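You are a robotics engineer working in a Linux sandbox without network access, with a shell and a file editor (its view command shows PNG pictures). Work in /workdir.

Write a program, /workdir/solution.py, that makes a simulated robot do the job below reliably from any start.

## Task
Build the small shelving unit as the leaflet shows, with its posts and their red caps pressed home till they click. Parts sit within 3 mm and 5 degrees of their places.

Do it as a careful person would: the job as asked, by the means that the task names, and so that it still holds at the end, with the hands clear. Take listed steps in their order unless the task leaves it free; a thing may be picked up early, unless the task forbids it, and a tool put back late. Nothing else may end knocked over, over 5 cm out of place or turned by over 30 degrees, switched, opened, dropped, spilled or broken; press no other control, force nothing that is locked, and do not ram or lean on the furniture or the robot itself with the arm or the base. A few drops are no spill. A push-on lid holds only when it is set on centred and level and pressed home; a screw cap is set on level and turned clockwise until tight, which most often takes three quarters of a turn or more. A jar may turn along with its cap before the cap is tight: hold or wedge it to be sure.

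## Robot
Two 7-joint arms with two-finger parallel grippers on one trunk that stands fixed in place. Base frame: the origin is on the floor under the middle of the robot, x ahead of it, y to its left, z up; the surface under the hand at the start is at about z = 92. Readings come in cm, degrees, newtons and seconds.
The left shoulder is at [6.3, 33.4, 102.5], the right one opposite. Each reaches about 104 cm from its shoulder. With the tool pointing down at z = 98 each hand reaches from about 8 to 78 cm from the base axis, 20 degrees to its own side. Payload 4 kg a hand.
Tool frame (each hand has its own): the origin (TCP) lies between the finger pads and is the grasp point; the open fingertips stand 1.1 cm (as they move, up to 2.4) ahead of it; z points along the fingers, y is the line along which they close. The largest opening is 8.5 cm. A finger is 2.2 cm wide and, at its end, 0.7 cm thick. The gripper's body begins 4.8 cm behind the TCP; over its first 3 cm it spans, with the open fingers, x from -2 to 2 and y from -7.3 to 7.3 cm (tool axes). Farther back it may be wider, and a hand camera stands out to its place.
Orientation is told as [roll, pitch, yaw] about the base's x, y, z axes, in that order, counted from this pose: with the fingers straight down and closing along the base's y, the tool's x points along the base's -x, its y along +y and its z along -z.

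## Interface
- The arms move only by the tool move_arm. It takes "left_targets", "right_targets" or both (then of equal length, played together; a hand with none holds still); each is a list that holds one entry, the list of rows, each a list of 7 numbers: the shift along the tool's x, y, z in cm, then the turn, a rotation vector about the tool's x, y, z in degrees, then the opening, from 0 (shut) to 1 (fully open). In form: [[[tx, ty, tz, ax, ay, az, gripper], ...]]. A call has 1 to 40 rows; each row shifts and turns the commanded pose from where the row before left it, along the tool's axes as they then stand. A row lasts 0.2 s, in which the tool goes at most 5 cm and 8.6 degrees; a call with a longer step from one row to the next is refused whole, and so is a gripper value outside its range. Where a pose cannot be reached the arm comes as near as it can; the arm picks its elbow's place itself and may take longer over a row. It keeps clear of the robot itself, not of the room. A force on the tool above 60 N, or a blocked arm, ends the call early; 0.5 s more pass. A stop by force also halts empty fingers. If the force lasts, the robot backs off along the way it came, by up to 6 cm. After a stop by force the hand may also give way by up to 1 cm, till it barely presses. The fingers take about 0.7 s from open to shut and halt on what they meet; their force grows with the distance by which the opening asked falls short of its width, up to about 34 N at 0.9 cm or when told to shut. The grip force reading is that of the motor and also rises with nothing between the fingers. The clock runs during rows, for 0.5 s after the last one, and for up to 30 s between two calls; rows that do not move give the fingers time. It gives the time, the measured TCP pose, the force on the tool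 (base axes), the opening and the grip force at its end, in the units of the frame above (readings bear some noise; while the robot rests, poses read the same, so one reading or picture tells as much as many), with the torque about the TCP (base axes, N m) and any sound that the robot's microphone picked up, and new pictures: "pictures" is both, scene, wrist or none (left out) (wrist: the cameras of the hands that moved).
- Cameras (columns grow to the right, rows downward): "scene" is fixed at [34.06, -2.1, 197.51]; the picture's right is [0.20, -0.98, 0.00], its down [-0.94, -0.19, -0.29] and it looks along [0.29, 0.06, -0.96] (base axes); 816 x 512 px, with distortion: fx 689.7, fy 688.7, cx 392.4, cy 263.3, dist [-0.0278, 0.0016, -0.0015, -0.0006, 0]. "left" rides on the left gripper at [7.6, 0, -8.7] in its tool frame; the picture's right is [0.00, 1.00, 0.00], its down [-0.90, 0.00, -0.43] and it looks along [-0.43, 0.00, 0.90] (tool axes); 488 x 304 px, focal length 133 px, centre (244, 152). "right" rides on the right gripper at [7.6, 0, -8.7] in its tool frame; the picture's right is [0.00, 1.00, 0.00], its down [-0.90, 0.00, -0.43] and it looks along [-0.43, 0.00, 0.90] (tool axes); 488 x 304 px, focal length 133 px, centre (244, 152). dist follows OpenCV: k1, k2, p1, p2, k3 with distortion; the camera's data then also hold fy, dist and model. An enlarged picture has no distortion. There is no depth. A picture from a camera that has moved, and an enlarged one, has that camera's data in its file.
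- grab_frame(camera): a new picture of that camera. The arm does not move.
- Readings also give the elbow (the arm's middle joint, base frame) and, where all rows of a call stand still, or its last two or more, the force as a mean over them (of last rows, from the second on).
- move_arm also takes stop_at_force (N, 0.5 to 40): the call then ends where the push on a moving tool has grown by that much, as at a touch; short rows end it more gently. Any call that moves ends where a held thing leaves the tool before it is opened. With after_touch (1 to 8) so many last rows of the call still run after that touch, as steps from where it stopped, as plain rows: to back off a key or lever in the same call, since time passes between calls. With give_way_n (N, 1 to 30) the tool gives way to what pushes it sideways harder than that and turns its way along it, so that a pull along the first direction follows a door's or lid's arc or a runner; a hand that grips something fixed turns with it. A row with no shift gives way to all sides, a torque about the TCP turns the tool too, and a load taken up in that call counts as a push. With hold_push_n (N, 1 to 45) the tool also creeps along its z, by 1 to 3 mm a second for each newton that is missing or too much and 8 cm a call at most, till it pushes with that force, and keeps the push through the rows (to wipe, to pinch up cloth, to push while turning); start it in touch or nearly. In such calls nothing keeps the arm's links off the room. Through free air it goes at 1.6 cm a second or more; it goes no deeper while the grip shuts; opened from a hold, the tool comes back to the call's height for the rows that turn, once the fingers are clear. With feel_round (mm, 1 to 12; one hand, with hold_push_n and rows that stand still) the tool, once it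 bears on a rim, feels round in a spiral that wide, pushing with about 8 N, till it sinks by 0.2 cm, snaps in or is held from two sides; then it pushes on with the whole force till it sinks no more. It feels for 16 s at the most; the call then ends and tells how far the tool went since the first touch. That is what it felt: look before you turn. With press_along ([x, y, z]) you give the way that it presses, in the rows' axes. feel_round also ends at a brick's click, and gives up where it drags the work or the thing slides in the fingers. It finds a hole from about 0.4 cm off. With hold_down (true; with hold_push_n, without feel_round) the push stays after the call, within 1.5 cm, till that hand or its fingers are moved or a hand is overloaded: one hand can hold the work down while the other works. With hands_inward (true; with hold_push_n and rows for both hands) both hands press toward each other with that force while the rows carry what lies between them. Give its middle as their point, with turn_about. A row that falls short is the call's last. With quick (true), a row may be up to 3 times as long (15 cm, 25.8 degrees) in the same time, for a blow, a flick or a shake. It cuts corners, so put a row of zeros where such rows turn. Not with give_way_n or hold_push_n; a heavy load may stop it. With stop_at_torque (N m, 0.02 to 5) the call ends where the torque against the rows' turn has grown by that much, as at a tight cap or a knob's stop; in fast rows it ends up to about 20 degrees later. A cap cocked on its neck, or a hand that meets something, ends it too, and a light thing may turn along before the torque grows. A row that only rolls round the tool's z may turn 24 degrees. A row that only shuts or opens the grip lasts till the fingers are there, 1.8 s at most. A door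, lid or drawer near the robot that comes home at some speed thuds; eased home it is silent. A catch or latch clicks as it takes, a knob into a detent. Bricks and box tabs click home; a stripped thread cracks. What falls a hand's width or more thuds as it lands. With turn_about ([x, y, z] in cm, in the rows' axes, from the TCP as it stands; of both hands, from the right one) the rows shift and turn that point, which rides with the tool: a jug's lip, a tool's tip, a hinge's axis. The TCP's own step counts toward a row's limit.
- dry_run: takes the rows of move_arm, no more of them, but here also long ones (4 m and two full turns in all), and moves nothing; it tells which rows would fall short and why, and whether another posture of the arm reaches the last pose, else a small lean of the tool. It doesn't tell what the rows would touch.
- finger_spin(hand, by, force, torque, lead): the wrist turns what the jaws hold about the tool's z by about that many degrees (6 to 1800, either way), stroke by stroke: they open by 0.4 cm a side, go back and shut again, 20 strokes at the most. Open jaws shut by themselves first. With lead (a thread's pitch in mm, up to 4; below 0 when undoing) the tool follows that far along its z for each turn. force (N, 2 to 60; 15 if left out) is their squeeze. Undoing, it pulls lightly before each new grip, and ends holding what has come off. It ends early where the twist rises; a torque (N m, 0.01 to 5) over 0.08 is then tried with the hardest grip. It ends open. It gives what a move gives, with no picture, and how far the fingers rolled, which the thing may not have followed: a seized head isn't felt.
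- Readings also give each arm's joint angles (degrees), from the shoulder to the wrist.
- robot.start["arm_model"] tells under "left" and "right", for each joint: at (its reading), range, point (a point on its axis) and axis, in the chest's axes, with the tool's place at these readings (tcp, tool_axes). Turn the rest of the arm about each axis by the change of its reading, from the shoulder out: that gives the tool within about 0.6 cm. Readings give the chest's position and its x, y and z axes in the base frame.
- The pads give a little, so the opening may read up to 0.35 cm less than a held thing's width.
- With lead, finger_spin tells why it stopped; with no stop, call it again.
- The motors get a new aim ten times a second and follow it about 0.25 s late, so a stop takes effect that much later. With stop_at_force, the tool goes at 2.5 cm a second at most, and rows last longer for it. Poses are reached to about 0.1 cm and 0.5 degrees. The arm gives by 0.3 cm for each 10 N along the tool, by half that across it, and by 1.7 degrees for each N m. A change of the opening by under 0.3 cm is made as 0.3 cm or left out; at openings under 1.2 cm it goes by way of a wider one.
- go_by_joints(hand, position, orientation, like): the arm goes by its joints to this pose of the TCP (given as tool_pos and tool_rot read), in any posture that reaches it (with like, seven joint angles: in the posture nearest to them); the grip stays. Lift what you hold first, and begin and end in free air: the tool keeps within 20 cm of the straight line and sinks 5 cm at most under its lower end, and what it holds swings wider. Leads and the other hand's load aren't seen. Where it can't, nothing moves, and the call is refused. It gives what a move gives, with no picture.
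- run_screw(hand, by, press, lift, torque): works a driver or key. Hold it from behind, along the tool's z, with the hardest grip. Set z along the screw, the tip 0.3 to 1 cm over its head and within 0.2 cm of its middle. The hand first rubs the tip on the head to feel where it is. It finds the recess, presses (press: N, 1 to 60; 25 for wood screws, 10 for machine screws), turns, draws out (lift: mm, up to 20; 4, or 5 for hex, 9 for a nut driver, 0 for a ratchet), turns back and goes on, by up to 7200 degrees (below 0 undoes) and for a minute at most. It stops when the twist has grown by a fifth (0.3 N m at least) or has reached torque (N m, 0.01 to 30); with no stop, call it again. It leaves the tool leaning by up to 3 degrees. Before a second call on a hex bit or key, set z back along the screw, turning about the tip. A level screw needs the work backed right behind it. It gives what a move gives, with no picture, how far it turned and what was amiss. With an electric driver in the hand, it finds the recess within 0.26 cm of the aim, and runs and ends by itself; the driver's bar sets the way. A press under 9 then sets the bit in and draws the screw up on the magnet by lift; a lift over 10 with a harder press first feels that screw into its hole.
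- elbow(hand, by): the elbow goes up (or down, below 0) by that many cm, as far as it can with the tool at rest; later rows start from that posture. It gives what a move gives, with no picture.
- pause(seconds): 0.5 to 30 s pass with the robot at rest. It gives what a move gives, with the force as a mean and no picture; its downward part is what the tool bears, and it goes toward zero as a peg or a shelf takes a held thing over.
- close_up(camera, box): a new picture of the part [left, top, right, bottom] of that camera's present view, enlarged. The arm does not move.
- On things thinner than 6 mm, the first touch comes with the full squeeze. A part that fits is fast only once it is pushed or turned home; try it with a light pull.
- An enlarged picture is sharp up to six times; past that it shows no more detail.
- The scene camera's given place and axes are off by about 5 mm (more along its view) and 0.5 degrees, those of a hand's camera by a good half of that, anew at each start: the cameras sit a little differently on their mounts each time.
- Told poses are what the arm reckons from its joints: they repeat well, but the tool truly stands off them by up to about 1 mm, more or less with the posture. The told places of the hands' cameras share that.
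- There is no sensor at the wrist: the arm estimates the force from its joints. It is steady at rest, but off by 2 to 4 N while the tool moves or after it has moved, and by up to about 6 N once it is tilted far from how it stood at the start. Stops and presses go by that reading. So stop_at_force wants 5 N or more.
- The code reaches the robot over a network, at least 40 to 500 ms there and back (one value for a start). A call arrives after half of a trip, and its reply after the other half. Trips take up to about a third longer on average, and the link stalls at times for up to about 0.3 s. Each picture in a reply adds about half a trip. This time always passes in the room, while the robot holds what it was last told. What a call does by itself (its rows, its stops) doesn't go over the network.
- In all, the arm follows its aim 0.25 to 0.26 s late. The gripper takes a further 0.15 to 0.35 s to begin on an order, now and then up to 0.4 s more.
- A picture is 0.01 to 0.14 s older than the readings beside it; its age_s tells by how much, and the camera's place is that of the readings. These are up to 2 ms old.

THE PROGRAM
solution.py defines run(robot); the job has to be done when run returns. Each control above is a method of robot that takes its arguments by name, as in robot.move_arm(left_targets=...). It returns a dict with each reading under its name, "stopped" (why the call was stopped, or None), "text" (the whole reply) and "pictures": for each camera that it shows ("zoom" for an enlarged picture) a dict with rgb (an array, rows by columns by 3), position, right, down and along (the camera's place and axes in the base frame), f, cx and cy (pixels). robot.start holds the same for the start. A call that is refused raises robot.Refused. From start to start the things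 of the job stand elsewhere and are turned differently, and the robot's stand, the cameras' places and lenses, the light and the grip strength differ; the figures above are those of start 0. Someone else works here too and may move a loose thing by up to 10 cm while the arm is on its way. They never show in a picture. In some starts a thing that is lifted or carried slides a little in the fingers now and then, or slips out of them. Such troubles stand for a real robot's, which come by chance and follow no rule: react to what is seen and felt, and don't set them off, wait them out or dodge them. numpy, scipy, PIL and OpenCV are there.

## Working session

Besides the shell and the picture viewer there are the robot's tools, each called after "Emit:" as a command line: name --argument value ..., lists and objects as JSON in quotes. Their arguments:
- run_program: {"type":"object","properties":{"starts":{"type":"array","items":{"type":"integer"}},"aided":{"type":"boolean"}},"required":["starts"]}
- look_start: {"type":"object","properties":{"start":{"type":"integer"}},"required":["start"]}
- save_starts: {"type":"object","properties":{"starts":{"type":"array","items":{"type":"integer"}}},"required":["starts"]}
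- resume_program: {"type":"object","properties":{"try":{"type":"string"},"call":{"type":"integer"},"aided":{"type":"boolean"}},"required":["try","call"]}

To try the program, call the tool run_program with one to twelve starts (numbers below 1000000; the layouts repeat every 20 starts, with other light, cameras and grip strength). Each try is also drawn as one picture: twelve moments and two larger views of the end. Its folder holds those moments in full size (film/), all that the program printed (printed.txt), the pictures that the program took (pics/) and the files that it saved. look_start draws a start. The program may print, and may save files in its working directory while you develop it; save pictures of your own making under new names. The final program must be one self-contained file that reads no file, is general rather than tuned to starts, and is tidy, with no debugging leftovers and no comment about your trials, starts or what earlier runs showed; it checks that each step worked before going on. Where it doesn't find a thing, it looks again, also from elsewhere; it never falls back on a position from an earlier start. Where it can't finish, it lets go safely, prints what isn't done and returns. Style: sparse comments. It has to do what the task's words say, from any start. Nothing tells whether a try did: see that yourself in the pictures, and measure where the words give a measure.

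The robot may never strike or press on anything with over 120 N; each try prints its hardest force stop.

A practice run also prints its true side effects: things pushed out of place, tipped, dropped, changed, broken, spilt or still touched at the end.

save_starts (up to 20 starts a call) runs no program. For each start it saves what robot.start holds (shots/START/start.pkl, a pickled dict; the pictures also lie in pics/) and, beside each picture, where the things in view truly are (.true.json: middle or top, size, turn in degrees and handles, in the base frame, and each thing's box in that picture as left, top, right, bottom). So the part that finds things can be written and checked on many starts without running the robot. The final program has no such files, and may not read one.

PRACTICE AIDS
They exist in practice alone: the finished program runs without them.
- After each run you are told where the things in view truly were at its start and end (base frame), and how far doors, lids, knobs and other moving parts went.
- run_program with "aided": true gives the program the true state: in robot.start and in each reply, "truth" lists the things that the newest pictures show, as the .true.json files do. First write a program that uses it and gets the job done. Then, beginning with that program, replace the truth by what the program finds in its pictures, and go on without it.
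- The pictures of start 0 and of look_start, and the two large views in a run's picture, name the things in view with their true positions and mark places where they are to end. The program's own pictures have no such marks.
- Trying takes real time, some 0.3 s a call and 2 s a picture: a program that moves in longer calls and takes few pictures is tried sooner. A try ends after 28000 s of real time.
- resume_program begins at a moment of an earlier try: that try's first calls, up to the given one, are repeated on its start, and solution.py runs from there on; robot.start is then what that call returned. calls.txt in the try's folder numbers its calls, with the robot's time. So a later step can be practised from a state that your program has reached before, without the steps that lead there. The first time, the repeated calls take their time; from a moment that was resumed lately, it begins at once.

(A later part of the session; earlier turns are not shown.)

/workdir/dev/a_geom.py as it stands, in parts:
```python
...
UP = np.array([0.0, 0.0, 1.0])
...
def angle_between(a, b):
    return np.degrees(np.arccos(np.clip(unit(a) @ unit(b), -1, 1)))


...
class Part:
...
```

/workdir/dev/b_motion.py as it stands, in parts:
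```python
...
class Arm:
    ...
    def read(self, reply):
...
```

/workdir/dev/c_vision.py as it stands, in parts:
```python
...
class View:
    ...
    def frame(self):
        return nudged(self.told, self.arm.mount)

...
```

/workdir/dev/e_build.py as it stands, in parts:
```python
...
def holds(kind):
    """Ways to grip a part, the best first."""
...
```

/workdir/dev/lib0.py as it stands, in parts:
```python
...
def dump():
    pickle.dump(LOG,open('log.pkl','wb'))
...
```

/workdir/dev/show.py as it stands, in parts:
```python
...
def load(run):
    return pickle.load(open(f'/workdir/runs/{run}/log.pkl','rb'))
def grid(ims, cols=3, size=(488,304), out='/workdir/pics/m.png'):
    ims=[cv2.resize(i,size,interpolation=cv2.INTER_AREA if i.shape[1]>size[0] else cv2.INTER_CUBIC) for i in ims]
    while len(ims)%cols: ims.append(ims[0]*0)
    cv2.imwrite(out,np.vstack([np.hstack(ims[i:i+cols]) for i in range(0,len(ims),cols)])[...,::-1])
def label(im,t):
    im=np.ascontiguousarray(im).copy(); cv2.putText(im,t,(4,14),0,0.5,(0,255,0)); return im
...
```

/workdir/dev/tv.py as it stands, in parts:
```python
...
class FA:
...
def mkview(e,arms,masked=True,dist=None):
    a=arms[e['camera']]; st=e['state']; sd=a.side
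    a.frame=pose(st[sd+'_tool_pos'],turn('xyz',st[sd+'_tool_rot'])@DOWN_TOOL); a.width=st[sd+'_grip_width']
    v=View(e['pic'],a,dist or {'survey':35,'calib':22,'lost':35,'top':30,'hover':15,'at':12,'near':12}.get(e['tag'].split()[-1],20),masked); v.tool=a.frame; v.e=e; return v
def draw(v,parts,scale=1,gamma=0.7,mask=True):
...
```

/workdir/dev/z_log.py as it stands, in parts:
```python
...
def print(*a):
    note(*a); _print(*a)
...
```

```bash
cd /workdir; sed -n 429,484p runs/014_start39/moves.txt | cut -c1-220; cat dev/show.py
```

```text
=== FIT cap [ 9.   5.  18.6]
  #443 982s mo r [66.66, -1.57, 118.94] [0.3, 39.9, -119.7] F [-4.0, 2.6, 1.3] w 3.95 0.1 q [16, 31, 1, 52, -29, 69, 48]   
  #444 988s go r [53.13, -24.16, 101.95] [0.2, 39.8, -90.0] F [-0.3, 2.1, -0.7] w 3.95 0.0 q [-10, 28, 4, 88, -41, 79, 118] dq 1  
refine cap  [ 53.01 -23.5   94.06] moved [-0.1  -0.07  0.  ] turned 0.0 score 0.67 ERR [-13.99 -22.5  -18.64] tilt 0/0
  #446 989s mo r [53.0, -24.15, 101.86] [0.0, 40.2, -90.1] F [-0.6, 0.2, 1.7] w 3.95 0.0 q [-11, 28, 4, 88, -42, 79, 118]   
  #447 992s mo r [52.98, -24.14, 95.94] [0.0, 40.3, -90.1] F [0.1, -0.5, 0.7] w 3.95 0.1 q [-10, 33, 5, 93, -44, 73, 125]  {'stop_at_force': 10} 
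refine cap  [ 53.01 -23.49  94.06] moved [0. 0. 0.] turned 0.0 score 0.67 ERR [-13.99 -22.49 -18.64] tilt 0/0
  #449 994s mo r [52.99, -24.23, 95.9] [0.2, 39.8, -89.5] F [-0.5, 0.2, 0.3] w 3.95 0.1 q [-10, 33, 5, 93, -43, 73, 125]   
  #450 995s mo r [52.99, -24.22, 95.89] [0.1, 39.7, -89.5] F [-0.4, 0.3, 0.1] w 1.88 35.9 q [-10, 33, 5, 93, -43, 73, 125]   
  #451 996s mo r [53.03, -24.24, 98.93] [-0.4, 39.6, -89.9] F [-1.7, 1.4, 0.3] w 1.88 35.6 q [-10, 30, 5, 90, -42, 76, 121]   
  #452 1000s go r [46.09, -16.1, 106.02] [-1.5, 36.3, -91.4] F [-3.6, -0.7, -1.1] w 1.88 35.8 q [0, 16, 3, 97, -39, 74, 105] dq 0  
  #453 1002s go r [44.82, -8.01, 110.86] [-0.7, 34.3, -92.3] F [-1.0, 0.3, -2.0] w 1.88 36.2 q [10, 12, -1, 92, -35, 72, 86] dq 2  
  #454 1004s go r [45.59, 0.11, 114.88] [0.4, 33.8, -94.2] F [-3.5, -1.3, 0.2] w 0.0 28.8 q [22, 14, 0, 81, -31, 71, 70] dq 1  ['heard: thud', 'stopped (right held thing left the tool; the comm']
Looking round again: the cap slipped from the fingers.
  #455 1006s mo r [45.59, 0.1, 114.86] [0.3, 33.8, -94.2] F [-3.6, -1.3, 0.2] w 3.0 0.1 q [22, 14, 0, 81, -31, 71, 70]   
  #456 1010s go r [49.97, -32.02, 122.06] [0.2, 25.0, 180.0] F [-0.6, -0.6, -0.5] w 3.0 0.0 q [16, 0, 14, 80, 1, 75, -2] dq 4  
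  #458 1015s go r [63.95, -30.01, 122.05] [-0.1, 25.1, -110.1] F [-2.1, 0.4, -0.1] w 3.0 0.0 q [-14, 41, -22, 21, -10, 110, 64] dq 4  
  #460 1022s go r [50.0, -7.96, 122.01] [0.2, 24.9, -180.0] F [-3.4, 0.8, 1.0] w 3.0 0.0 q [33, 13, -9, 65, 18, 83, -40] dq 1  
  #462 1026s go r [36.02, -46.03, 126.03] [0.3, 15.1, 179.8] F [-1.7, -0.7, 0.4] w 3.0 0.1 q [-22, -6, 7, 74, -6, 98, 28] dq 5  
  #463 1029s go l [50.02, 31.93, 121.97] [0.0, 24.9, -179.9] F [-1.2, -0.9, 1.0] w 2.88 0.0 q [-10, 0, -12, 80, 1, 75, -2] dq 1  
  #465 1034s go l [64.0, 30.02, 122.03] [0.0, 25.0, 110.0] F [-2.7, -1.9, 0.7] w 2.88 0.0 q [-14, 41, -23, 21, -9, 111, 64] dq 3  
  #467 1040s go l [49.96, 7.96, 121.99] [-0.1, 25.2, 180.0] F [-2.4, -1.0, 0.5] w 2.88 0.2 q [24, 14, -22, 65, 22, 84, -43] dq 3  
TRUTH [([66.9, 17.0, 112.7], 0, -60.0), ([67.0, -1.0, 112.7], 0, -120.0)]
FOUND [([53.0, -29.5, 94.1], 0), ([57.4, -15.3, 94.1], 0)]
  #470 1050s go l [35.92, 45.98, 126.06] [-0.3, 15.2, 179.8] F [-1.5, -2.4, 0.9] w 2.88 0.0 q [-20, -6, 9, 74, -6, 98, 28] dq 6  
  #471 1051s mo r [36.03, -46.02, 126.03] [-0.2, 15.0, 179.7] F [-3.5, 0.7, 0.1] w 3.89 0.1 q [-22, -5, 7, 74, -7, 98, 28]   
  #472 1056s go r [42.94, -35.68, 117.99] [8.5, 15.2, 163.2] F [-4.6, 0.3, 0.4] w 3.89 0.0 q [-7, 0, -14, 85, 14, 85, -25] dq 15  
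  #473 1059s go r [49.79, -25.32, 109.97] [12.3, 28.9, 159.2] F [-1.9, -0.2, 1.1] w 3.89 0.1 q [32, 10, 2, 94, 32, 70, -63] dq 1  
  #474 1061s go r [56.74, -15.03, 101.92] [0.2, 40.1, 160.2] F [-3.0, 0.4, -0.1] w 3.89 0.0 q [43, 19, 7, 103, 47, 44, -87] dq 1  
refine cap  [ 57.48 -15.3   94.06] moved [0.08 0.   0.  ] turned 0.0 score 0.56 ERR [ -9.52 -14.3  -18.64] tilt 0/0
  #476 1062s mo r [56.84, -15.06, 101.96] [-0.4, 39.9, 159.9] F [-2.0, 3.1, -0.2] w 3.89 0.0 q [42, 19, 6, 103, 46, 44, -87]   
  #477 1066s mo r [56.81, -15.06, 95.95] [-0.4, 39.9, 159.9] F [-2.5, 1.5, 0.6] w 3.89 0.1 q [45, 24, 10, 108, 54, 36, -98]  {'stop_at_force': 10} 
refine cap  [ 57.45 -15.23  94.06] moved [-0.03  0.07  0.  ] turned 0.0 score 0.48 ERR [ -9.55 -14.23 -18.64] tilt 0/0
  #479 1067s mo r [56.77, -14.96, 96.0] [0.2, 40.1, 159.7] F [-3.6, 1.5, -0.3] w 3.89 0.0 q [45, 24, 10, 108, 53, 37, -98]   
  #480 1068s mo r [56.77, -14.97, 95.98] [0.2, 40.1, 159.7] F [-3.2, 1.5, -0.4] w 2.35 35.0 q [45, 24, 10, 108, 53, 37, -98]   
  #481 1070s mo r [56.77, -14.96, 95.98] [0.2, 40.1, 159.7] F [-3.3, 1.3, -0.3] w 3.92 0.1 q [45, 24, 10, 108, 53, 37, -98]   
  #482 1071s mo r [56.72, -15.02, 101.95] [0.1, 40.1, 159.7] F [-4.1, -0.4, -0.3] w 3.92 0.0 q [43, 19, 7, 103, 46, 45, -87]   
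  #483 1073s go r [56.81, -15.03, 101.94] [0.2, 40.1, 160.2] F [-2.1, 0.9, 0.9] w 3.92 0.0 q [43, 19, 7, 103, 46, 44, -87] dq 1  
refine cap  [ 57.41 -15.36  94.06] moved [-0.04 -0.12  0.  ] turned 0.0 score 0.56 ERR [ -9.59 -14.36 -18.64] tilt 0/0
  #485 1075s mo r [56.76, -15.08, 101.95] [-0.4, 39.9, 159.8] F [-2.7, -1.1, -0.5] w 3.92 0.1 q [42, 19, 7, 103, 46, 44, -87]   
  #486 1078s mo r [56.73, -15.03, 95.96] [-0.4, 39.9, 159.9] F [-1.0, 1.5, -0.6] w 3.92 0.0 q [45, 24, 10, 108, 53, 36, -98]  {'stop_at_force': 10} 
refine cap  [ 57.53 -15.22  94.06] moved [0.12 0.14 0.  ] turned 0.0 score 0.49 ERR [ -9.47 -14.22 -18.64] tilt 0/0
  #488 1079s mo r [56.83, -14.99, 95.89] [0.2, 40.1, 159.7] F [-2.8, 1.7, -0.6] w 3.92 0.0 q [45, 25, 10, 108, 53, 37, -98]   
  #489 1081s mo r [56.82, -15.01, 95.85] [0.2, 40.1, 159.7] F [-3.4, 1.7, 0.2] w 2.35 36.1 q [45, 25, 10, 108, 53, 36, -98]   
  #490 1082s mo r [56.82, -15.01, 95.85] [0.2, 40.1, 159.7] F [-3.3, 1.7, 0.1] w 3.92 0.0 q [45, 25, 10, 108, 53, 36, -98]   
  #491 1084s mo r [56.81, -15.02, 101.98] [0.1, 40.1, 159.7] F [-2.0, 0.7, -0.6] w 3.92 0.1 q [43, 19, 7, 102, 46, 44, -87]   
  #492 1086s go r [56.91, -14.99, 101.97] [0.2, 40.1, 160.2] F [-3.6, 0.2, -1.0] w 3.92 0.1 q [43, 19, 7, 103, 46, 44, -87] dq 1  
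refine cap  [ 57.41 -15.32  94.06] moved [-0.12 -0.1   0.  ] turned 0.0 score 0.56 ERR [ -9.59 -14.32 -18.64] tilt 0/0
  #494 1088s mo r [56.74, -15.06, 101.9] [-0.4, 39.9, 159.9] F [-1.8, 0.1, 1.9] w 3.92 0.0 q [43, 19, 7, 103, 46, 44, -87]   
  #495 1091s mo r [56.74, -15.0, 95.96] [-0.3, 39.9, 159.9] F [-0.4, 0.3, 2.2] w 3.92 0.0 q [45, 24, 10, 108, 53, 36, -98]  {'stop_at_force': 10} 
refine cap  [ 57.53 -15.27  94.06] moved [0.12 0.05 0.  ] turned 0.0 score 0.50 ERR [ -9.47 -14.27 -18.64] tilt 0/0
  #497 1092s mo r [56.79, -15.06, 95.86] [0.2, 40.1, 160.2] F [-1.9, 0.7, 1.3] w 3.92 0.0 q [45, 24, 11, 108, 54, 36, -98]   
  #498 1094s mo r [56.78, -15.07, 95.86] [0.2, 40.1, 160.2] F [-1.7, 0.3, 1.4] w 2.35 35.9 q [45, 24, 11, 108, 54, 36, -98]   
  #499 1095s mo r [56.78, -15.07, 95.86] [0.2, 40.1, 160.2] F [-1.9, 0.4, 1.5] w 3.92 0.0 q [45, 24, 11, 108, 54, 36, -98]   
  #500 1096s mo r [56.82, -15.04, 102.03] [0.2, 40.1, 160.2] F [-3.8, 1.6, 0.8] w 3.92 0.1 q [43, 19, 7, 103, 46, 44, -86]   
Looking round again: the cap can't be gripped.
import pickle, sys, numpy as np, cv2
def load(run):
    return pickle.load(open(f'/workdir/runs/{run}/log.pkl','rb'))
def grid(ims, cols=3, size=(488,304), out='/workdir/pics/m.png'):
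    ims=[cv2.resize(i,size,interpolation=cv2.INTER_AREA if i.shape[1]>size[0] else cv2.INTER_CUBIC) for i in ims]
    while len(ims)%cols: ims.append(ims[0]*0)
    cv2.imwrite(out,np.vstack([np.hstack(ims[i:i+cols]) for i in range(0,len(ims),cols)])[...,::-1])
def label(im,t):
    im=np.ascontiguousarray(im).copy(); cv2.putText(im,t,(4,14),0,0.5,(0,255,0)); return im
if __name__=='__main__':
    L=load(sys.argv[1])['log']
    ns=[int(a) for a in sys.argv[2:]]
    if not ns: print([(e['n'],e['tag']) for e in L])
    else: grid([label(e['pic']['rgb'],f"{e['n']} {e['tag']}") for e in L if e['n'] in ns])
```

```bash
cd /workdir; cat > /tmp/t20.py <<'E'
exec(open('/workdir/dev/tv.py').read())
L=load('014_start39'); arms={s:FA(s) for s in('left','right')}
for s in arms: arms[s].mount=L['mounts'][s]
es=[e for e in L['log'] if 440<e['n']<690 and e['camera']!='scene']
print([(e['n'],e['camera']) for e in es])
sel=[e for e in es if e['n'] in (0,)]
E
OMP_NUM_THREADS=1 python /tmp/t20.py
```

```text
[(441, 'right'), (442, 'right'), (445, 'right'), (448, 'right'), (457, 'right'), (459, 'right'), (461, 'right'), (464, 'left'), (466, 'left'), (468, 'left'), (475, 'right'), (478, 'right'), (484, 'right'), (487, 'right'), (493, 'right'), (496, 'right'), (503, 'right'), (505, 'right'), (507, 'right'), (510, 'left'), (512, 'left'), (514, 'left'), (521, 'right'), (524, 'right'), (530, 'right'), (533, 'right'), (539, 'right'), (542, 'right'), (549, 'right'), (551, 'right'), (553, 'right'), (556, 'left'), (558, 'left'), (560, 'left'), (567, 'right'), (570, 'right'), (576, 'right'), (579, 'right'), (585, 'right'), (588, 'right'), (595, 'right'), (597, 'right'), (599, 'right'), (602, 'left'), (604, 'left'), (606, 'left'), (613, 'right'), (616, 'right'), (622, 'right'), (625, 'right'), (631, 'right'),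 (634, 'right'), (641, 'right'), (643, 'right'), (645, 'right'), (648, 'left'), (650, 'left'), (652, 'left'), (659, 'right'), (662, 'right'), (668, 'right'), (671, 'right'), (680, 'right'), (684, 'right'), (686, 'right')]
```

```bash
cd /workdir; python dev/show.py 014_start39 445 448 457 461 475 478 659 662 671 680 684 686
```

```text
(no output)
```

View /workdir/pics/m.png

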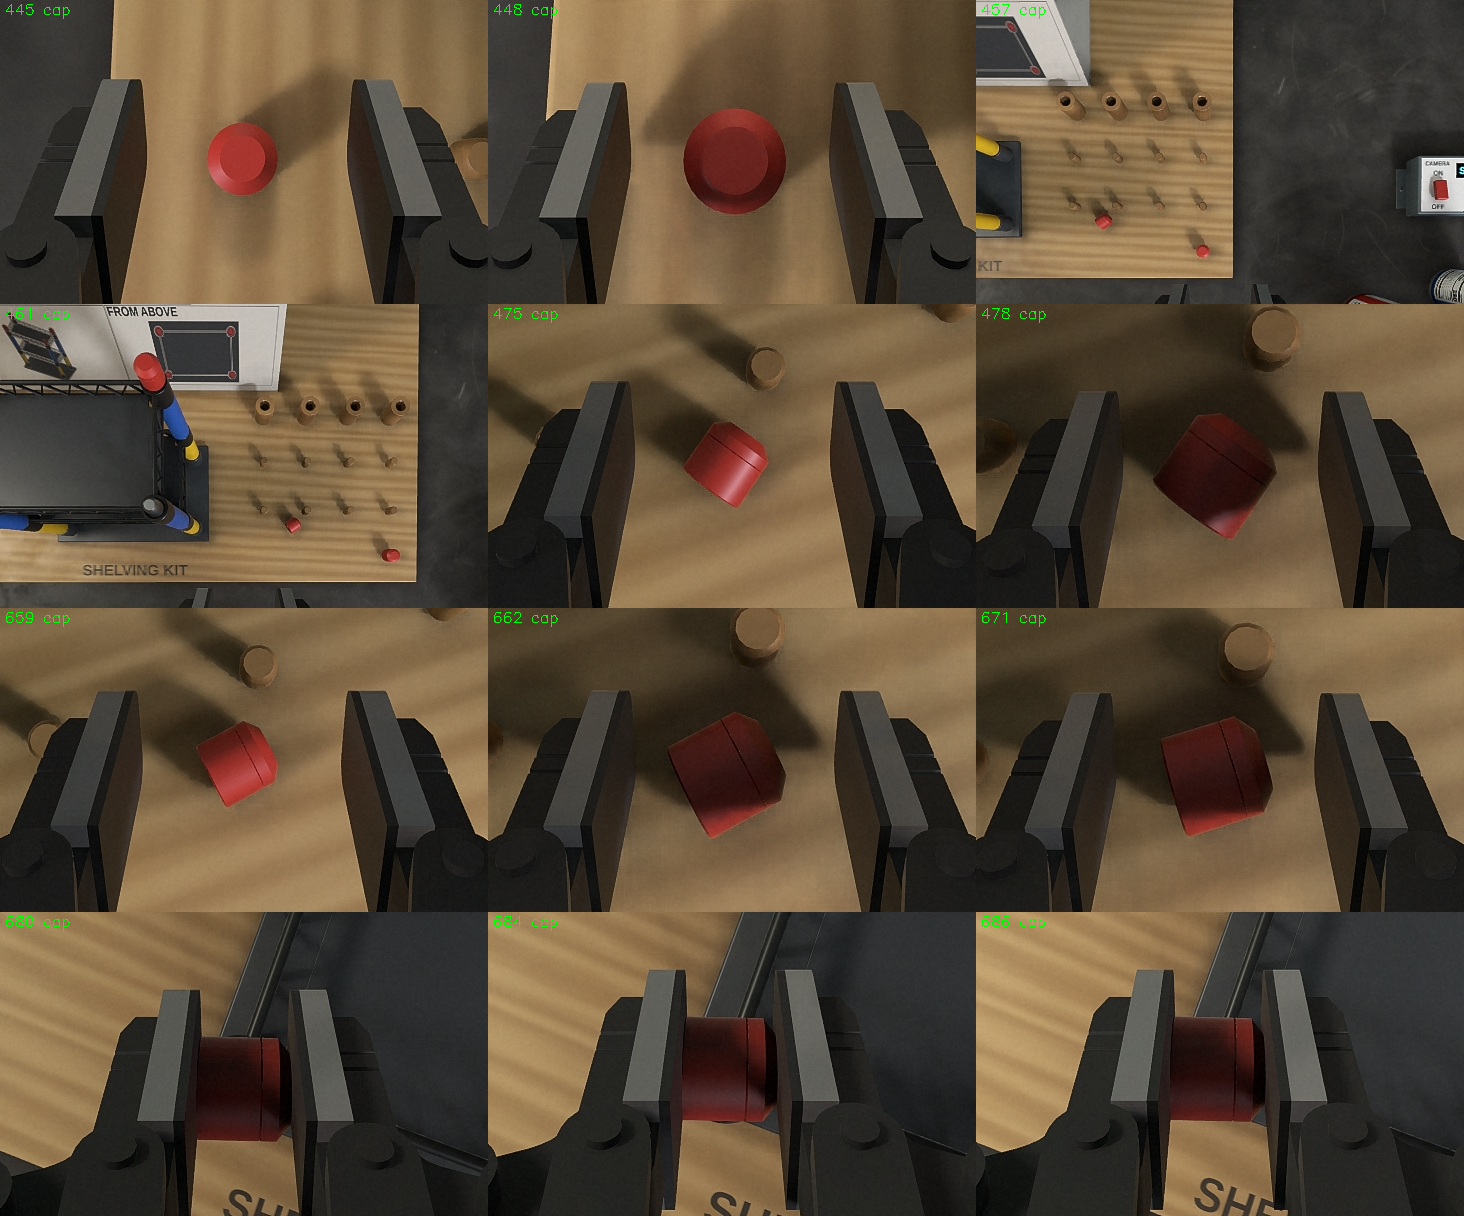

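```bash
cd /workdir; grep -h "refine post in hand" runs/014_start3[0-9]/moves.txt | cut -c1-150 | head -70; sed -n 94,135p runs/014_start32/moves.txt | cut -c1-200
```

```text
refine post in hand [ 67.14  16.97 109.91] moved [0.11 0.06 0.43] turned 1.7 score 0.46 ERR [0.24 0.07 0.41] tilt 0/2
refine post in hand [ 66.97  -1.14 109.24] moved [-0.05 -0.   -0.27] turned 0.4 score 0.41 ERR [-0.03 -0.04 -0.26] tilt 0/0
refine post in hand [ 56.9   16.88 109.6 ] moved [-0.14 -0.05  0.14] turned 0.1 score 0.53 ERR [ 0.   -0.02  0.  ] tilt 1/0
refine post in hand [ 57.17  -1.06 108.64] moved [ 0.14 -0.04 -0.9 ] turned 0.7 score 0.42 ERR [ 0.17 -0.06 -0.86] tilt 1/1
refine post in hand [ 67.01  16.96 108.97] moved [ 0.04  0.02 -0.46] turned 0.5 score 0.50 ERR [ 0.01  0.06 -0.43] tilt 1/1
refine post in hand [ 66.91  -0.99 109.11] moved [-0.12 -0.02 -0.34] turned 0.5 score 0.44 ERR [-0.09  0.01 -0.39] tilt 0/0
refine post in hand [ 57.05  16.95 109.56] moved [-0.04  0.04  0.07] turned 0.7 score 0.54 ERR [-0.15  0.05 -0.04] tilt 0/1
refine post in hand [ 57.01  -1.05 108.75] moved [-0.01 -0.06 -0.64] turned 0.8 score 0.40 ERR [-0.09  0.05 -0.75] tilt 0/1
refine post in hand [ 66.94  17.11 109.45] moved [-0.03  0.06  0.04] turned 0.1 score 0.51 ERR [ 0.04  0.11 -0.05] tilt 0/0
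refine post in hand [ 66.8   -0.79 109.25] moved [-0.2   0.1  -0.18] turned 1.0 score 0.42 ERR [-0.1   0.11 -0.25] tilt 0/1
refine post in hand [ 57.02  17.14 109.47] moved [-0.01  0.11  0.03] turned 0.3 score 0.54 ERR [ 0.02  0.14 -0.03] tilt 0/0
refine post in hand [ 57.18  -0.86 108.3 ] moved [ 0.19  0.07 -1.07] turned 0.7 score 0.39 ERR [ 0.28  0.04 -1.2 ] tilt 0/1
refine post in hand [ 56.98  -0.87 108.  ] moved [-0.07  0.03 -0.34] turned 0.6 score 0.38 ERR [ 0.18  0.13 -1.5 ] tilt 1/1
refine post in hand [ 56.86  -0.87 106.72] moved [-0.02 -0.03 -1.25] turned 1.9 score 0.41 ERR [-0.24  0.23 -2.68] tilt 1/2
refine post in hand [ 57.06  -1.02 106.27] moved [ 0.03 -0.16 -2.4 ] turned 2.9 score 0.42 ERR [-0.24 -0.02 -5.03] tilt 2/3
refine post in hand [ 57.13  -0.88 101.12] moved [ 0.18  0.07 -3.19] turned 2.9 score 0.54 ERR [ 0.03  0.22 -8.28] tilt 0/7
refine post in hand [ 66.87  16.9  109.19] moved [-0.04  0.01 -0.37] turned 0.9 score 0.50 ERR [-0.03 -0.   -0.31] tilt 0/1
refine post in hand [ 66.72  -1.2  108.79] moved [-0.14 -0.07 -0.7 ] turned 0.4 score 0.38 ERR [-0.08 -0.   -0.71] tilt 0/0
refine post in hand [ 56.81  16.9  108.77] moved [-0.13 -0.06 -0.63] turned 0.6 score 0.48 ERR [-0.09 -0.   -0.63] tilt 1/1
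refine post in hand [ 56.75  -1.09 108.33] moved [-0.08 -0.05 -1.16] turned 0.6 score 0.37 ERR [-0.15  0.01 -1.17] tilt 0/0
refine post in hand [ 56.94  -1.1  108.3 ] moved [ 0.11  0.01 -0.25] turned 0.1 score 0.39 ERR [-0.06 -0.   -1.4 ] tilt 1/0
refine post in hand [ 56.91  -1.12 106.52] moved [-0.02 -0.2  -1.6 ] turned 2.7 score 0.43 ERR [-0.09 -0.12 -2.98] tilt 0/3
refine post in hand [ 56.85  -1.29 104.65] moved [ 0.02 -0.33 -4.01] turned 5.0 score 0.54 ERR [ 0.05 -0.59 -6.95] tilt 3/5
refine post in hand [ 56.78  -1.02 101.25] moved [-0.1   0.23 -1.2 ] turned 0.6 score 0.49 ERR [-0.22 -0.02 -8.25] tilt 0/8
refine post in hand [ 66.94  17.08 108.07] moved [ 0.03  0.13 -1.24] turned 0.2 score 0.50 ERR [ 0.04  0.08 -1.53] tilt 0/0
refine post in hand [ 66.91  16.98 108.59] moved [ 0.08 -0.01 -0.07] turned 1.4 score 0.47 ERR [ 0.11  0.08 -1.41] tilt 1/1
refine post in hand [ 66.71  16.98 108.78] moved [-0.13 -0.14  0.74] turned 1.6 score 0.46 ERR [-0.19  0.18 -0.62] tilt 2/3
refine post in hand [ 66.83  -1.05 108.27] moved [-0.05 -0.02 -1.04] turned 1.3 score 0.45 ERR [-0.07 -0.05 -1.23] tilt 0/1
refine post in hand [ 66.91  -0.93 109.18] moved [0.01 0.05 0.8 ] turned 0.2 score 0.50 ERR [-0.09  0.07 -0.32] tilt 1/0
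refine post in hand [ 56.75  16.98 109.42] moved [-0.15  0.01  0.04] turned 1.6 score 0.50 ERR [-0.25 -0.02 -0.08] tilt 0/1
refine post in hand [ 56.82  -1.04 108.22] moved [-0.09  0.02 -1.11] turned 1.3 score 0.48 ERR [-0.18  0.06 -0.08] tilt 1/1
refine post in hand [ 66.99  16.96 108.41] moved [ 0.03  0.01 -0.98] turned 0.1 score 0.53 ERR [-0.11  0.06 -0.09] tilt 0/0
refine post in hand [ 66.74  -0.86 109.23] moved [-0.2   0.12 -0.16] turned 1.9 score 0.51 ERR [-0.16  0.14 -0.17] tilt 0/2
refine post in hand [ 66.8   -1.02 105.49] moved [-0.15  0.   -0.04] turned 0.8 score 0.48 ERR [-0.4   0.08 -0.21] tilt 2/0
refine post in hand [ 66.81  -1.06 108.44] moved [-0.08  0.01 -0.07] turned 1.9 score 0.49 ERR [-0.39  0.14 -0.26] tilt 2/3
refine post in hand [ 56.78  17.   109.61] moved [-0.18  0.    0.19] turned 1.3 score 0.48 ERR [-0.32  0.    0.01] tilt 0/1
refine post in hand [ 56.77  -0.87 109.26] moved [-0.11  0.09 -0.09] turned 2.8 score 0.46 ERR [-0.23  0.23 -0.24] tilt 0/3
refine post in hand [ 56.78  -0.89 105.49] moved [-0.22  0.07 -0.  ] turned 0.7 score 0.45 ERR [-0.42  0.21 -0.21] tilt 3/0
refine post in hand [ 56.62  -0.86 108.52] moved [-0.15  0.07 -0.07] turned 2.1 score 0.47 ERR [-0.48  0.24 -0.28] tilt 3/2
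refine post in hand [ 66.79  16.97 109.3 ] moved [-0.13  0.03 -0.1 ] turned 0.1 score 0.55 ERR [-0.01  0.17 -0.2 ] tilt 1/0
refine post in hand [ 66.88  -0.94 109.17] moved [-0.02 -0.02 -0.21] turned 0.5 score 0.36 ERR [-0.02  0.06 -0.43] tilt 0/0
refine post in hand [ 56.82  17.07 109.34] moved [-0.14  0.06 -0.04] turned 0.1 score 0.55 ERR [-0.08  0.17 -0.06] tilt 0/0
refine post in hand [ 56.87  -0.87 108.47] moved [-0.05  0.14 -0.83] turned 0.2 score 0.42 ERR [ 0.17  0.03 -1.03] tilt 0/0
refine post in hand [ 66.82  16.97 109.54] moved [-0.07 -0.06  0.03] turned 0.4 score 0.50 ERR [-0.08 -0.03  0.04] tilt 0/1
refine post in hand [ 66.67  -1.01 109.51] moved [-0.26  0.02 -0.01] turned 1.5 score 0.47 ERR [-0.23  0.09  0.01] tilt 0/1
refine post in hand [ 56.89  16.88 109.44] moved [-0.07 -0.08 -0.01] turned 0.5 score 0.45 ERR [-0.01 -0.02 -0.06] tilt 0/0
refine post in hand [ 56.96  -1.07 108.33] moved [ 0.09 -0.07 -1.24] turned 0.4 score 0.38 ERR [ 0.06 -0.07 -1.27] tilt 0/0
refine post in hand [ 57.06  -0.93 108.28] moved [ 0.15 -0.02 -0.5 ] turned 0.3 score 0.41 ERR [ 0.26 -0.13 -1.72] tilt 1/0
refine post in hand [ 57.    -0.99 107.25] moved [ 0.01 -0.25 -0.51] turned 1.6 score 0.40 ERR [-0.1   0.11 -2.25] tilt 0/1
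refine post in hand [ 56.9   -1.22 108.05] moved [-0.06 -0.21 -0.71] turned 2.0 score 0.44 ERR [-0.2  -0.12 -2.95] tilt 0/2
refine post in hand [ 57.01  -1.29 102.88] moved [ 0.13 -0.14 -3.66] turned 4.3 score 0.48 ERR [ 0.01 -0.19 -6.62] tilt 1/7
refine post in hand [ 66.7   16.87 109.53] moved [-0.26 -0.04 -0.09] turned 0.5 score 0.55 ERR [ 0.   -0.13  0.03] tilt 0/1
refine post in hand [ 66.98  -1.08 108.9 ] moved [ 0.01 -0.05 -0.74] turned 0.3 score 0.39 ERR [-0.02 -0.08 -0.5 ] tilt 0/0
refine post in hand [ 56.93  16.91 109.34] moved [-0.07  0.02 -0.3 ] turned 0.6 score 0.53 ERR [-0.07 -0.09 -0.16] tilt 0/1
refine post in hand [ 57.09  -1.13 108.86] moved [ 0.05  0.04 -0.75] turned 0.4 score 0.36 ERR [-0.01 -0.03 -0.64] tilt 0/0
refine post in hand [ 67.2   16.93 109.71] moved [0.12 0.08 0.24] turned 1.6 score 0.43 ERR [0.2  0.13 0.21] tilt 0/2
refine post in hand [ 66.94  -0.97 109.07] moved [-0.08 -0.02 -0.34] turned 0.4 score 0.43 ERR [ 0.04  0.03 -0.33] tilt 0/0
refine post in hand [ 56.83  16.97 109.5 ] moved [-0.13 -0.   -0.  ] turned 0.2 score 0.52 ERR [-0.07  0.07  0.  ] tilt 0/0
refine post in hand [ 56.82  -0.92 109.17] moved [-0.13  0.04 -0.26] turned 1.1 score 0.40 ERR [-0.18  0.08 -0.23] tilt 0/1
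  #116 280s mo r [56.41, 17.09, 117.13] [0.3, 60.5, -179.7] F [2.1, -3.9, -1.0] w 3.23 0.1 q [61, 36, -8, 63, 66, 67, -86]   
  #117 284s go r [73.28, -29.15, 116.38] [-0.2, 59.9, 129.9] F [0.1, -2.1, -0.8] w 3.23 0.1 q [24, 36, -4, 63, 63, 75, -91] dq 2  
refine post  [ 73.61 -29.41 102.61] moved [0.01 0.14 0.  ] turned 0.0 score 0.43 ERR [ 0.11  0.19 -0.09] tilt 0/0
  #120 285s mo r [73.24, -28.99, 116.39] [-0.1, 60.0, 130.0] F [-0.9, -2.9, 0.2] w 3.23 0.2 q [24, 36, -4, 63, 63, 75, -91]   
  #121 291s mo r [73.25, -29.06, 102.98] [-0.1, 60.0, 130.0] F [1.1, -2.8, 1.5] w 3.23 0.1 q [25, 42, -2, 77, 69, 65, -111]  {'stop_at_force': 10} 
refine post  [ 73.65 -29.53 102.61] moved [ 0.05 -0.12  0.  ] turned 0.0 score 0.42 ERR [ 0.15  0.07 -0.09] tilt 0/0
  #124 293s mo r [73.3, -29.17, 102.87] [-0.1, 59.9, 130.0] F [0.5, -3.3, 0.5] w 3.23 0.0 q [25, 42, -1, 77, 69, 65, -111]   
  #125 295s mo r [73.3, -29.2, 102.86] [0.3, 59.9, 130.3] F [-1.9, -2.4, 1.0] w 1.17 36.7 q [25, 42, -1, 77, 69, 65, -110]   
  #126 296s mo r [73.25, -29.13, 108.94] [0.0, 60.1, 129.9] F [0.9, -2.9, -0.9] w 1.17 36.8 q [25, 39, -2, 72, 66, 69, -102]   
  #127 299s go r [69.95, -23.45, 115.21] [-0.5, 59.8, 133.4] F [-0.6, -2.0, 1.4] w 1.17 36.8 q [30, 33, -4, 69, 64, 75, -96] dq 1  
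  #128 300s go r [66.52, -17.72, 117.07] [-0.5, 59.8, 137.2] F [1.8, -2.6, -0.6] w 1.17 36.7 q [36, 31, -5, 70, 64, 79, -96] dq 2  
  #129 302s go r [63.22, -12.05, 117.17] [-0.3, 60.1, 141.7] F [1.5, -4.2, 0.7] w 1.17 36.9 q [44, 30, -4, 71, 63, 80, -98] dq 0  
  #130 303s go r [59.86, -6.42, 115.65] [-0.5, 59.8, 145.3] F [1.2, -1.6, -1.7] w 1.17 37.1 q [51, 31, -3, 72, 63, 82, -101] dq 1  
  #131 304s go r [56.54, -0.67, 109.67] [0.0, 60.1, 149.8] F [-0.7, -4.6, -1.1] w 1.17 36.8 q [57, 35, -4, 77, 64, 80, -110] dq 1  
refine post in hand [ 57.18  -0.86 108.3 ] moved [ 0.19  0.07 -1.07] turned 0.7 score 0.39 ERR [ 0.28  0.04 -1.2 ] tilt 0/1
  #134 307s mo r [56.32, -0.64, 108.56] [0.3, 60.5, 150.5] F [-0.2, -2.1, -2.3] w 1.17 36.6 q [57, 36, -4, 79, 65, 79, -112]   
  #135 308s mo r [56.42, -0.75, 108.0] [-0.8, 60.7, 149.2] F [-0.7, -2.6, -0.4] w 1.17 37.0 q [57, 36, -4, 79, 65, 79, -113]   
  #136 311s mo r [56.43, -0.72, 103.8] [-0.8, 61.1, 149.0] F [0.2, -5.0, 6.0] w 1.17 36.9 q [58, 39, -3, 82, 66, 76, -119]  {'stop_at_force': 10} 
down post -0.97 False
  #137 313s mo r [56.39, -0.71, 109.7] [-0.8, 60.7, 149.1] F [0.5, -2.3, -0.7] w 1.17 36.9 q [57, 35, -3, 78, 64, 80, -111]   
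refine post in hand [ 56.98  -0.87 108.  ] moved [-0.07  0.03 -0.34] turned 0.6 score 0.38 ERR [ 0.18  0.13 -1.5 ] tilt 1/1
  #140 315s mo r [56.4, -0.75, 108.71] [-0.3, 60.1, 150.1] F [1.0, -3.7, -0.5] w 1.17 37.3 q [57, 35, -4, 79, 64, 79, -111]   
  #141 316s mo r [56.48, -0.67, 108.38] [-0.3, 60.0, 149.5] F [1.1, -2.8, 1.2] w 1.17 36.4 q [57, 36, -3, 78, 64, 79, -112]   
  #142 318s mo r [56.52, -0.73, 104.1] [-0.1, 60.3, 149.7] F [2.5, -4.3, -0.7] w 1.17 36.9 q [58, 39, -3, 82, 65, 76, -117]  {'stop_at_force': 10} 
down post -1.02 False
  #143 321s mo r [56.39, -0.66, 110.37] [-0.5, 60.0, 149.4] F [-0.1, -1.2, -1.9] w 1.17 36.7 q [57, 35, -3, 76, 63, 80, -109]   
  #144 323s go r [49.63, -15.75, 115.62] [24.2, 32.5, 157.9] F [0.6, -1.2, -0.9] w 1.17 36.6 q [42, 25, -5, 68, 40, 100, -74] dq 1  
  #145 326s go r [42.79, -30.87, 120.85] [14.3, 9.5, 162.4] F [-0.9, -1.6, -1.4] w 1.17 36.7 q [16, 7, -1, 71, 18, 102, -33] dq 3  
  #146 330s go r [36.01, -46.01, 126.01] [0.0, 14.9, -179.9] F [-1.0, -1.7, -1.0] w 1.17 36.3 q [-27, -5, 4, 74, -7, 98, 28] dq 1  
  #147 334s go l [59.72, 21.14, 119.07] [0.0, 34.9, 100.2] F [-0.7, 2.1, -0.1] w 8.51 0.1 q [-5, 28, 3, 53, -36, 96, 82] dq 2  
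  #149 340s go l [55.05, 9.27, 122.7] [-0.3, 15.0, 169.7] F [1.0, 1.4, -2.1] w 8.51 0.1 q [27, 25, -3, 42, 6, 98, -18] dq 3  
  #151 345s go l [45.28, 5.14, 115.11] [-0.1, 50.1, -170.0] F [0.8, -1.1, -0.8] w 8.51 0.1 q [53, 8, -12, 99, 55, 68, -94] dq 0  
  #153 349s go l [42.21, 18.77, 118.73] [-17.1, 30.4, -169.4] F [-0.8, -1.1, 0.4] w 8.51 0.0 q [36, 5, -13, 85, 36, 90, -64] dq 1  
  #154 352s go l [39.07, 32.42, 122.34] [-11.3, 13.1, -169.4] F [-0.7, -0.8, -1.5] w 8.51 0.0 q [18, -3, 2, 79, 16, 97, -25] dq 11  
  #155 356s go l [36.01, 46.0, 126.0] [0.2, 15.1, -179.8] F [0.4, 1.2, -0.3] w 8.51 0.1 q [-25, -5, 5, 74, -7, 98, 28] dq 1  
  #156 362s go r [57.12, -1.37, 109.68] [-0.1, 59.7, -80.0] F [0.1, -1.5, -1.0] w 1.17 36.5 q [6, 39, 1, 70, -60, 85, 109] dq 3  
refine post in hand [ 56.86  -0.87 106.72] moved [-0.02 -0.03 -1.25] turned 1.9 score 0.41 ERR [-0.24  0.23 -2.68] tilt 1/2
  #159 364s mo r [57.44, -1.33, 110.13] [-1.9, 58.6, -81.2] F [-0.9, -3.1, -0.4] w 1.17 37.2 q [7, 39, 2, 67, -59, 87, 106]   
  #160 365s mo r [57.28, -1.25, 109.63] [-1.8, 58.6, -81.6] F [-0.2, 0.9, 2.8] w 1.17 37.2 q [7, 39, 2, 69, -60, 85, 107]   
  #161 367s mo r [57.22, -1.12, 105.07] [-2.0, 58.8, -81.7] F [0.9, 2.0, 1.7] w 1.17 36.3 q [6, 41, 1, 73, -60, 82, 112]  {'stop_at_force': 10} 
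down post -1.31 False
  #162 369s mo r [57.32, -1.28, 111.64] [-1.6, 58.3, -81.3] F [-1.0, -0.5, 0.4] w 1.17 36.6 q [6, 38, 0, 66, -58, 87, 104]   
```

```bash
cd /workdir; cat > /tmp/t21.py <<'E'
exec(open('/workdir/dev/tv.py').read())
ims=[]
for run,ns in (('014_start32',(132,133)),('014_start35',None),('014_start33',None)):
    L=load(run); arms={s:FA(s) for s in('left','right')}
    for s in arms: arms[s].mount=L['mounts'][s]
    es=[e for e in L['log'] if e['tag']=='post' and e['camera']!='scene' and e['state'][e['camera']+'_grip_width']<1.4]
    print([e['n'] for e in es])
    if ns is None: ns=[e['n'] for e in es[6:8]]
    for e in es:
        if e['n'] in ns:
            v=mkview(e,arms,False,12); p=Part('post',v.tool@np.linalg.inv(holds('post')[0].tool))
            ims.append(label(draw(v,[p],1.5,0.8),str(e['n'])+' f%.0f'%v.f)); 
grid(ims,2,(732,456))
E
OMP_NUM_THREADS=1 python /tmp/t21.py
```

```text
[56, 57, 79, 80, 105, 106, 132, 133, 138, 139, 157, 158, 163, 164, 180, 181]
[56, 57, 79, 80, 84, 85, 87, 88, 114, 115, 141, 142, 146, 147, 149, 150]
[56, 57, 79, 80, 105, 106, 132, 133, 138, 139, 157, 158, 163, 164, 180, 181]
```

View /workdir/pics/m.png

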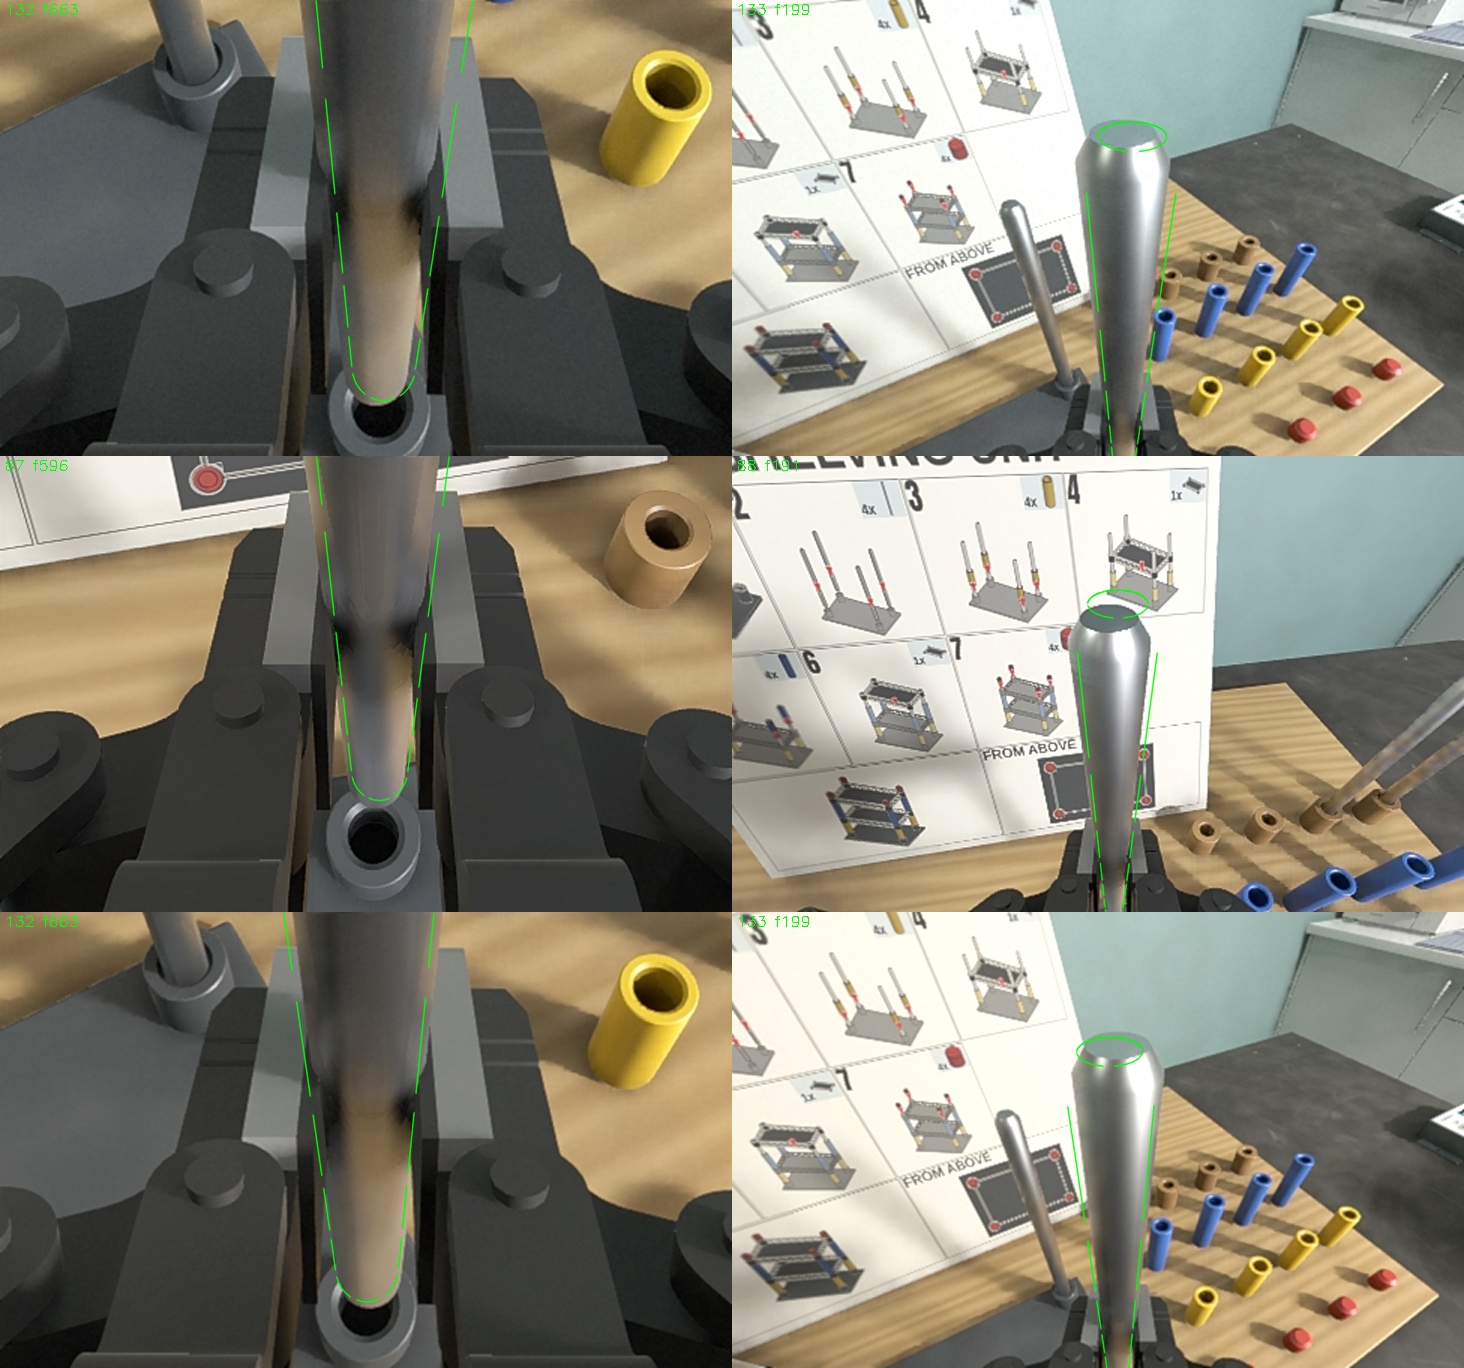

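```bash
cd /workdir; cat > /tmp/prep2.py <<'E'
exec(open('/workdir/dev/tv.py').read())
import glob,os
NAMES={"post":"steel post","cap":"post cap","shelf":"basket shelf","short spacer":"short spacer","long spacer":"long spacer"}
cases=[]
for d in sorted(glob.glob('/workdir/runs/014_*')):
    run=os.path.basename(d); L=load(run)
    es=[e for e in L['log'] if e['tag']=='post' and e['camera']!='scene' and 1.0<e['state'][e['camera']+'_grip_width']<1.4]
    for a,b in zip(es[::2],es[1::2]):
        assert b['n']==a['n']+1
        cases.append((run,L['mounts'],a,b))
pickle.dump(cases,open('/tmp/postcases.pkl','wb')); print(len(cases))
E
python /tmp/prep2.py
cat > /tmp/t22.py <<'E'
exec(open('/workdir/dev/tv.py').read())
cases=pickle.load(open('/tmp/postcases.pkl','rb'))
C=[]
for run,M,a,b in cases:
    arms={s:FA(s) for s in('left','right')}
    for s in arms: arms[s].mount=M[s]
    v=[mkview(a,arms,False,14),mkview(b,arms,False,6)]
    p=Part('post',v[0].tool@np.linalg.inv(holds('post')[0].tool))
    t=min([t for t in a['truth'] if t['name']=='steel post'],key=lambda t:np.linalg.norm(t['centre']-p.middle))
    d=(np.array(t['centre'])-p.middle)@p.frame[:3,:3]
    C.append((run,a['n'],v,p,t,d))
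if __name__=='__main__':
  for run,n,v,p,t,d in C: print(run,n,d,t['tilt'],round(angle_between(p.axis,UP),1),round(v[1].f))
E
OMP_NUM_THREADS=1 python /tmp/t22.py
```

```text
59
014_start30 56 [-0.13  0.01  0.02] 0 0.1 196
014_start30 79 [-0.03  0.03 -0.01] 0 0.2 197
014_start30 105 [-0.14 -0.03  0.03] 1 0.2 195
014_start30 132 [-0.03  0.01 -0.15] 1 0.3 199
014_start31 56 [ 0.02 -0.05 -0.03] 1 0.2 196
014_start31 79 [-0.02 -0.03  0.05] 0 0.1 197
014_start31 105 [ 0.11 -0.01  0.11] 0 0.2 195
014_start31 132 [ 0.13 -0.06  0.11] 0 0.1 198
014_start32 56 [-0.08 -0.04  0.09] 0 0.1 196
014_start32 79 [-0.09 -0.04  0.07] 0 0.0 197
014_start32 105 [-0.03 -0.03  0.06] 0 0.0 195
014_start32 132 [-0.01  0.03  0.13] 0 0.1 199
014_start32 138 [-0.02 -0.05  0.09] 1 0.8 209
014_start32 157 [-0.15 -0.05 -0.08] 0 0.3 228
014_start32 163 [-0.21  0.06 -0.03] 2 1.9 324
014_start32 180 [-0.14  0.    0.03] 0 0.1 524
014_start33 56 [-0.    0.01 -0.06] 0 0.1 196
014_start33 79 [-0.07  0.01  0.01] 0 0.1 196
014_start33 105 [-0.04 -0.06 -0.  ] 1 0.2 195
014_start33 132 [ 0.08 -0.02  0.01] 0 0.1 199
014_start33 138 [ 0.08  0.01 -0.01] 1 0.6 217
014_start33 157 [-0.03  0.01 -0.04] 0 0.2 230
014_start33 163 [-0.06 -0.01  0.03] 3 3.3 374
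014_start33 180 [-0.02 -0.02  0.01] 0 0.1 633
014_start34 56 [-0.    0.05  0.09] 0 0.1 196
014_start34 62 [0.01 0.04 0.1 ] 1 0.1 216
014_start34 83 [-0.14 -0.06  0.05] 2 0.0 226
014_start34 108 [0.01 0.04 0.19] 0 0.2 196
014_start34 114 [ 0.03 -0.02  0.18] 1 1.6 207
014_start34 140 [0.1  0.01 0.12] 0 0.1 196
014_start34 167 [ 0.07  0.09 -1.03] 1 0.2 197
014_start35 56 [ 0.12 -0.07 -0.88] 0 0.2 196
014_start35 79 [-0.04 -0.03  0.01] 0 0.2 196
014_start35 84 [ 0.05  0.05 -0.  ] 2 2.3 192
014_start35 87 [-0.04 -0.01 -0.02] 2 1.8 191
014_start35 114 [ 0.15 -0.03  0.18] 0 0.1 196
014_start35 141 [0.13 0.   0.05] 0 0.2 196
014_start35 146 [ 0.1  -0.01  0.1 ] 3 3.2 196
014_start35 149 [0.1  0.02 0.11] 3 3.0 193
014_start36 56 [-0.13 -0.12  0.1 ] 1 0.2 196
014_start36 79 [ 0.03 -0.08  0.22] 0 0.1 197
014_start36 105 [-0.06 -0.11  0.02] 0 0.1 195
014_start36 132 [-0.25 -0.01  0.2 ] 0 0.2 198
014_start37 56 [ 0.   -0.03 -0.01] 0 0.4 195
014_start37 79 [-0.02 -0.07 -0.02] 0 0.1 196
014_start37 105 [-0.07 -0.06 -0.05] 0 0.1 196
014_start37 132 [0.03 0.01 0.03] 0 0.1 197
014_start37 138 [-0.02  0.03 -0.01] 1 0.6 218
014_start37 157 [-0.13 -0.05  0.  ] 0 0.1 247
014_start37 163 [-0.15 -0.08 -0.01] 0 0.9 289
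014_start37 180 [-0.17 -0.01  0.  ] 1 0.3 362
014_start38 56 [-0.24  0.14 -0.12] 0 0.2 195
014_start38 80 [ 0.01  0.04 -0.24] 0 0.0 197
014_start38 107 [-0.    0.11 -0.14] 0 0.2 195
014_start38 134 [ 0.02  0.09 -0.11] 0 0.2 198
014_start39 56 [-0.09 -0.03  0.03] 0 0.4 195
014_start39 80 [-0.09 -0.09 -0.01] 0 0.0 197
014_start39 106 [-0.06 -0.07 -0.01] 0 0.2 195
014_start39 133 [-0.02 -0.06 -0.03] 0 0.1 198
```

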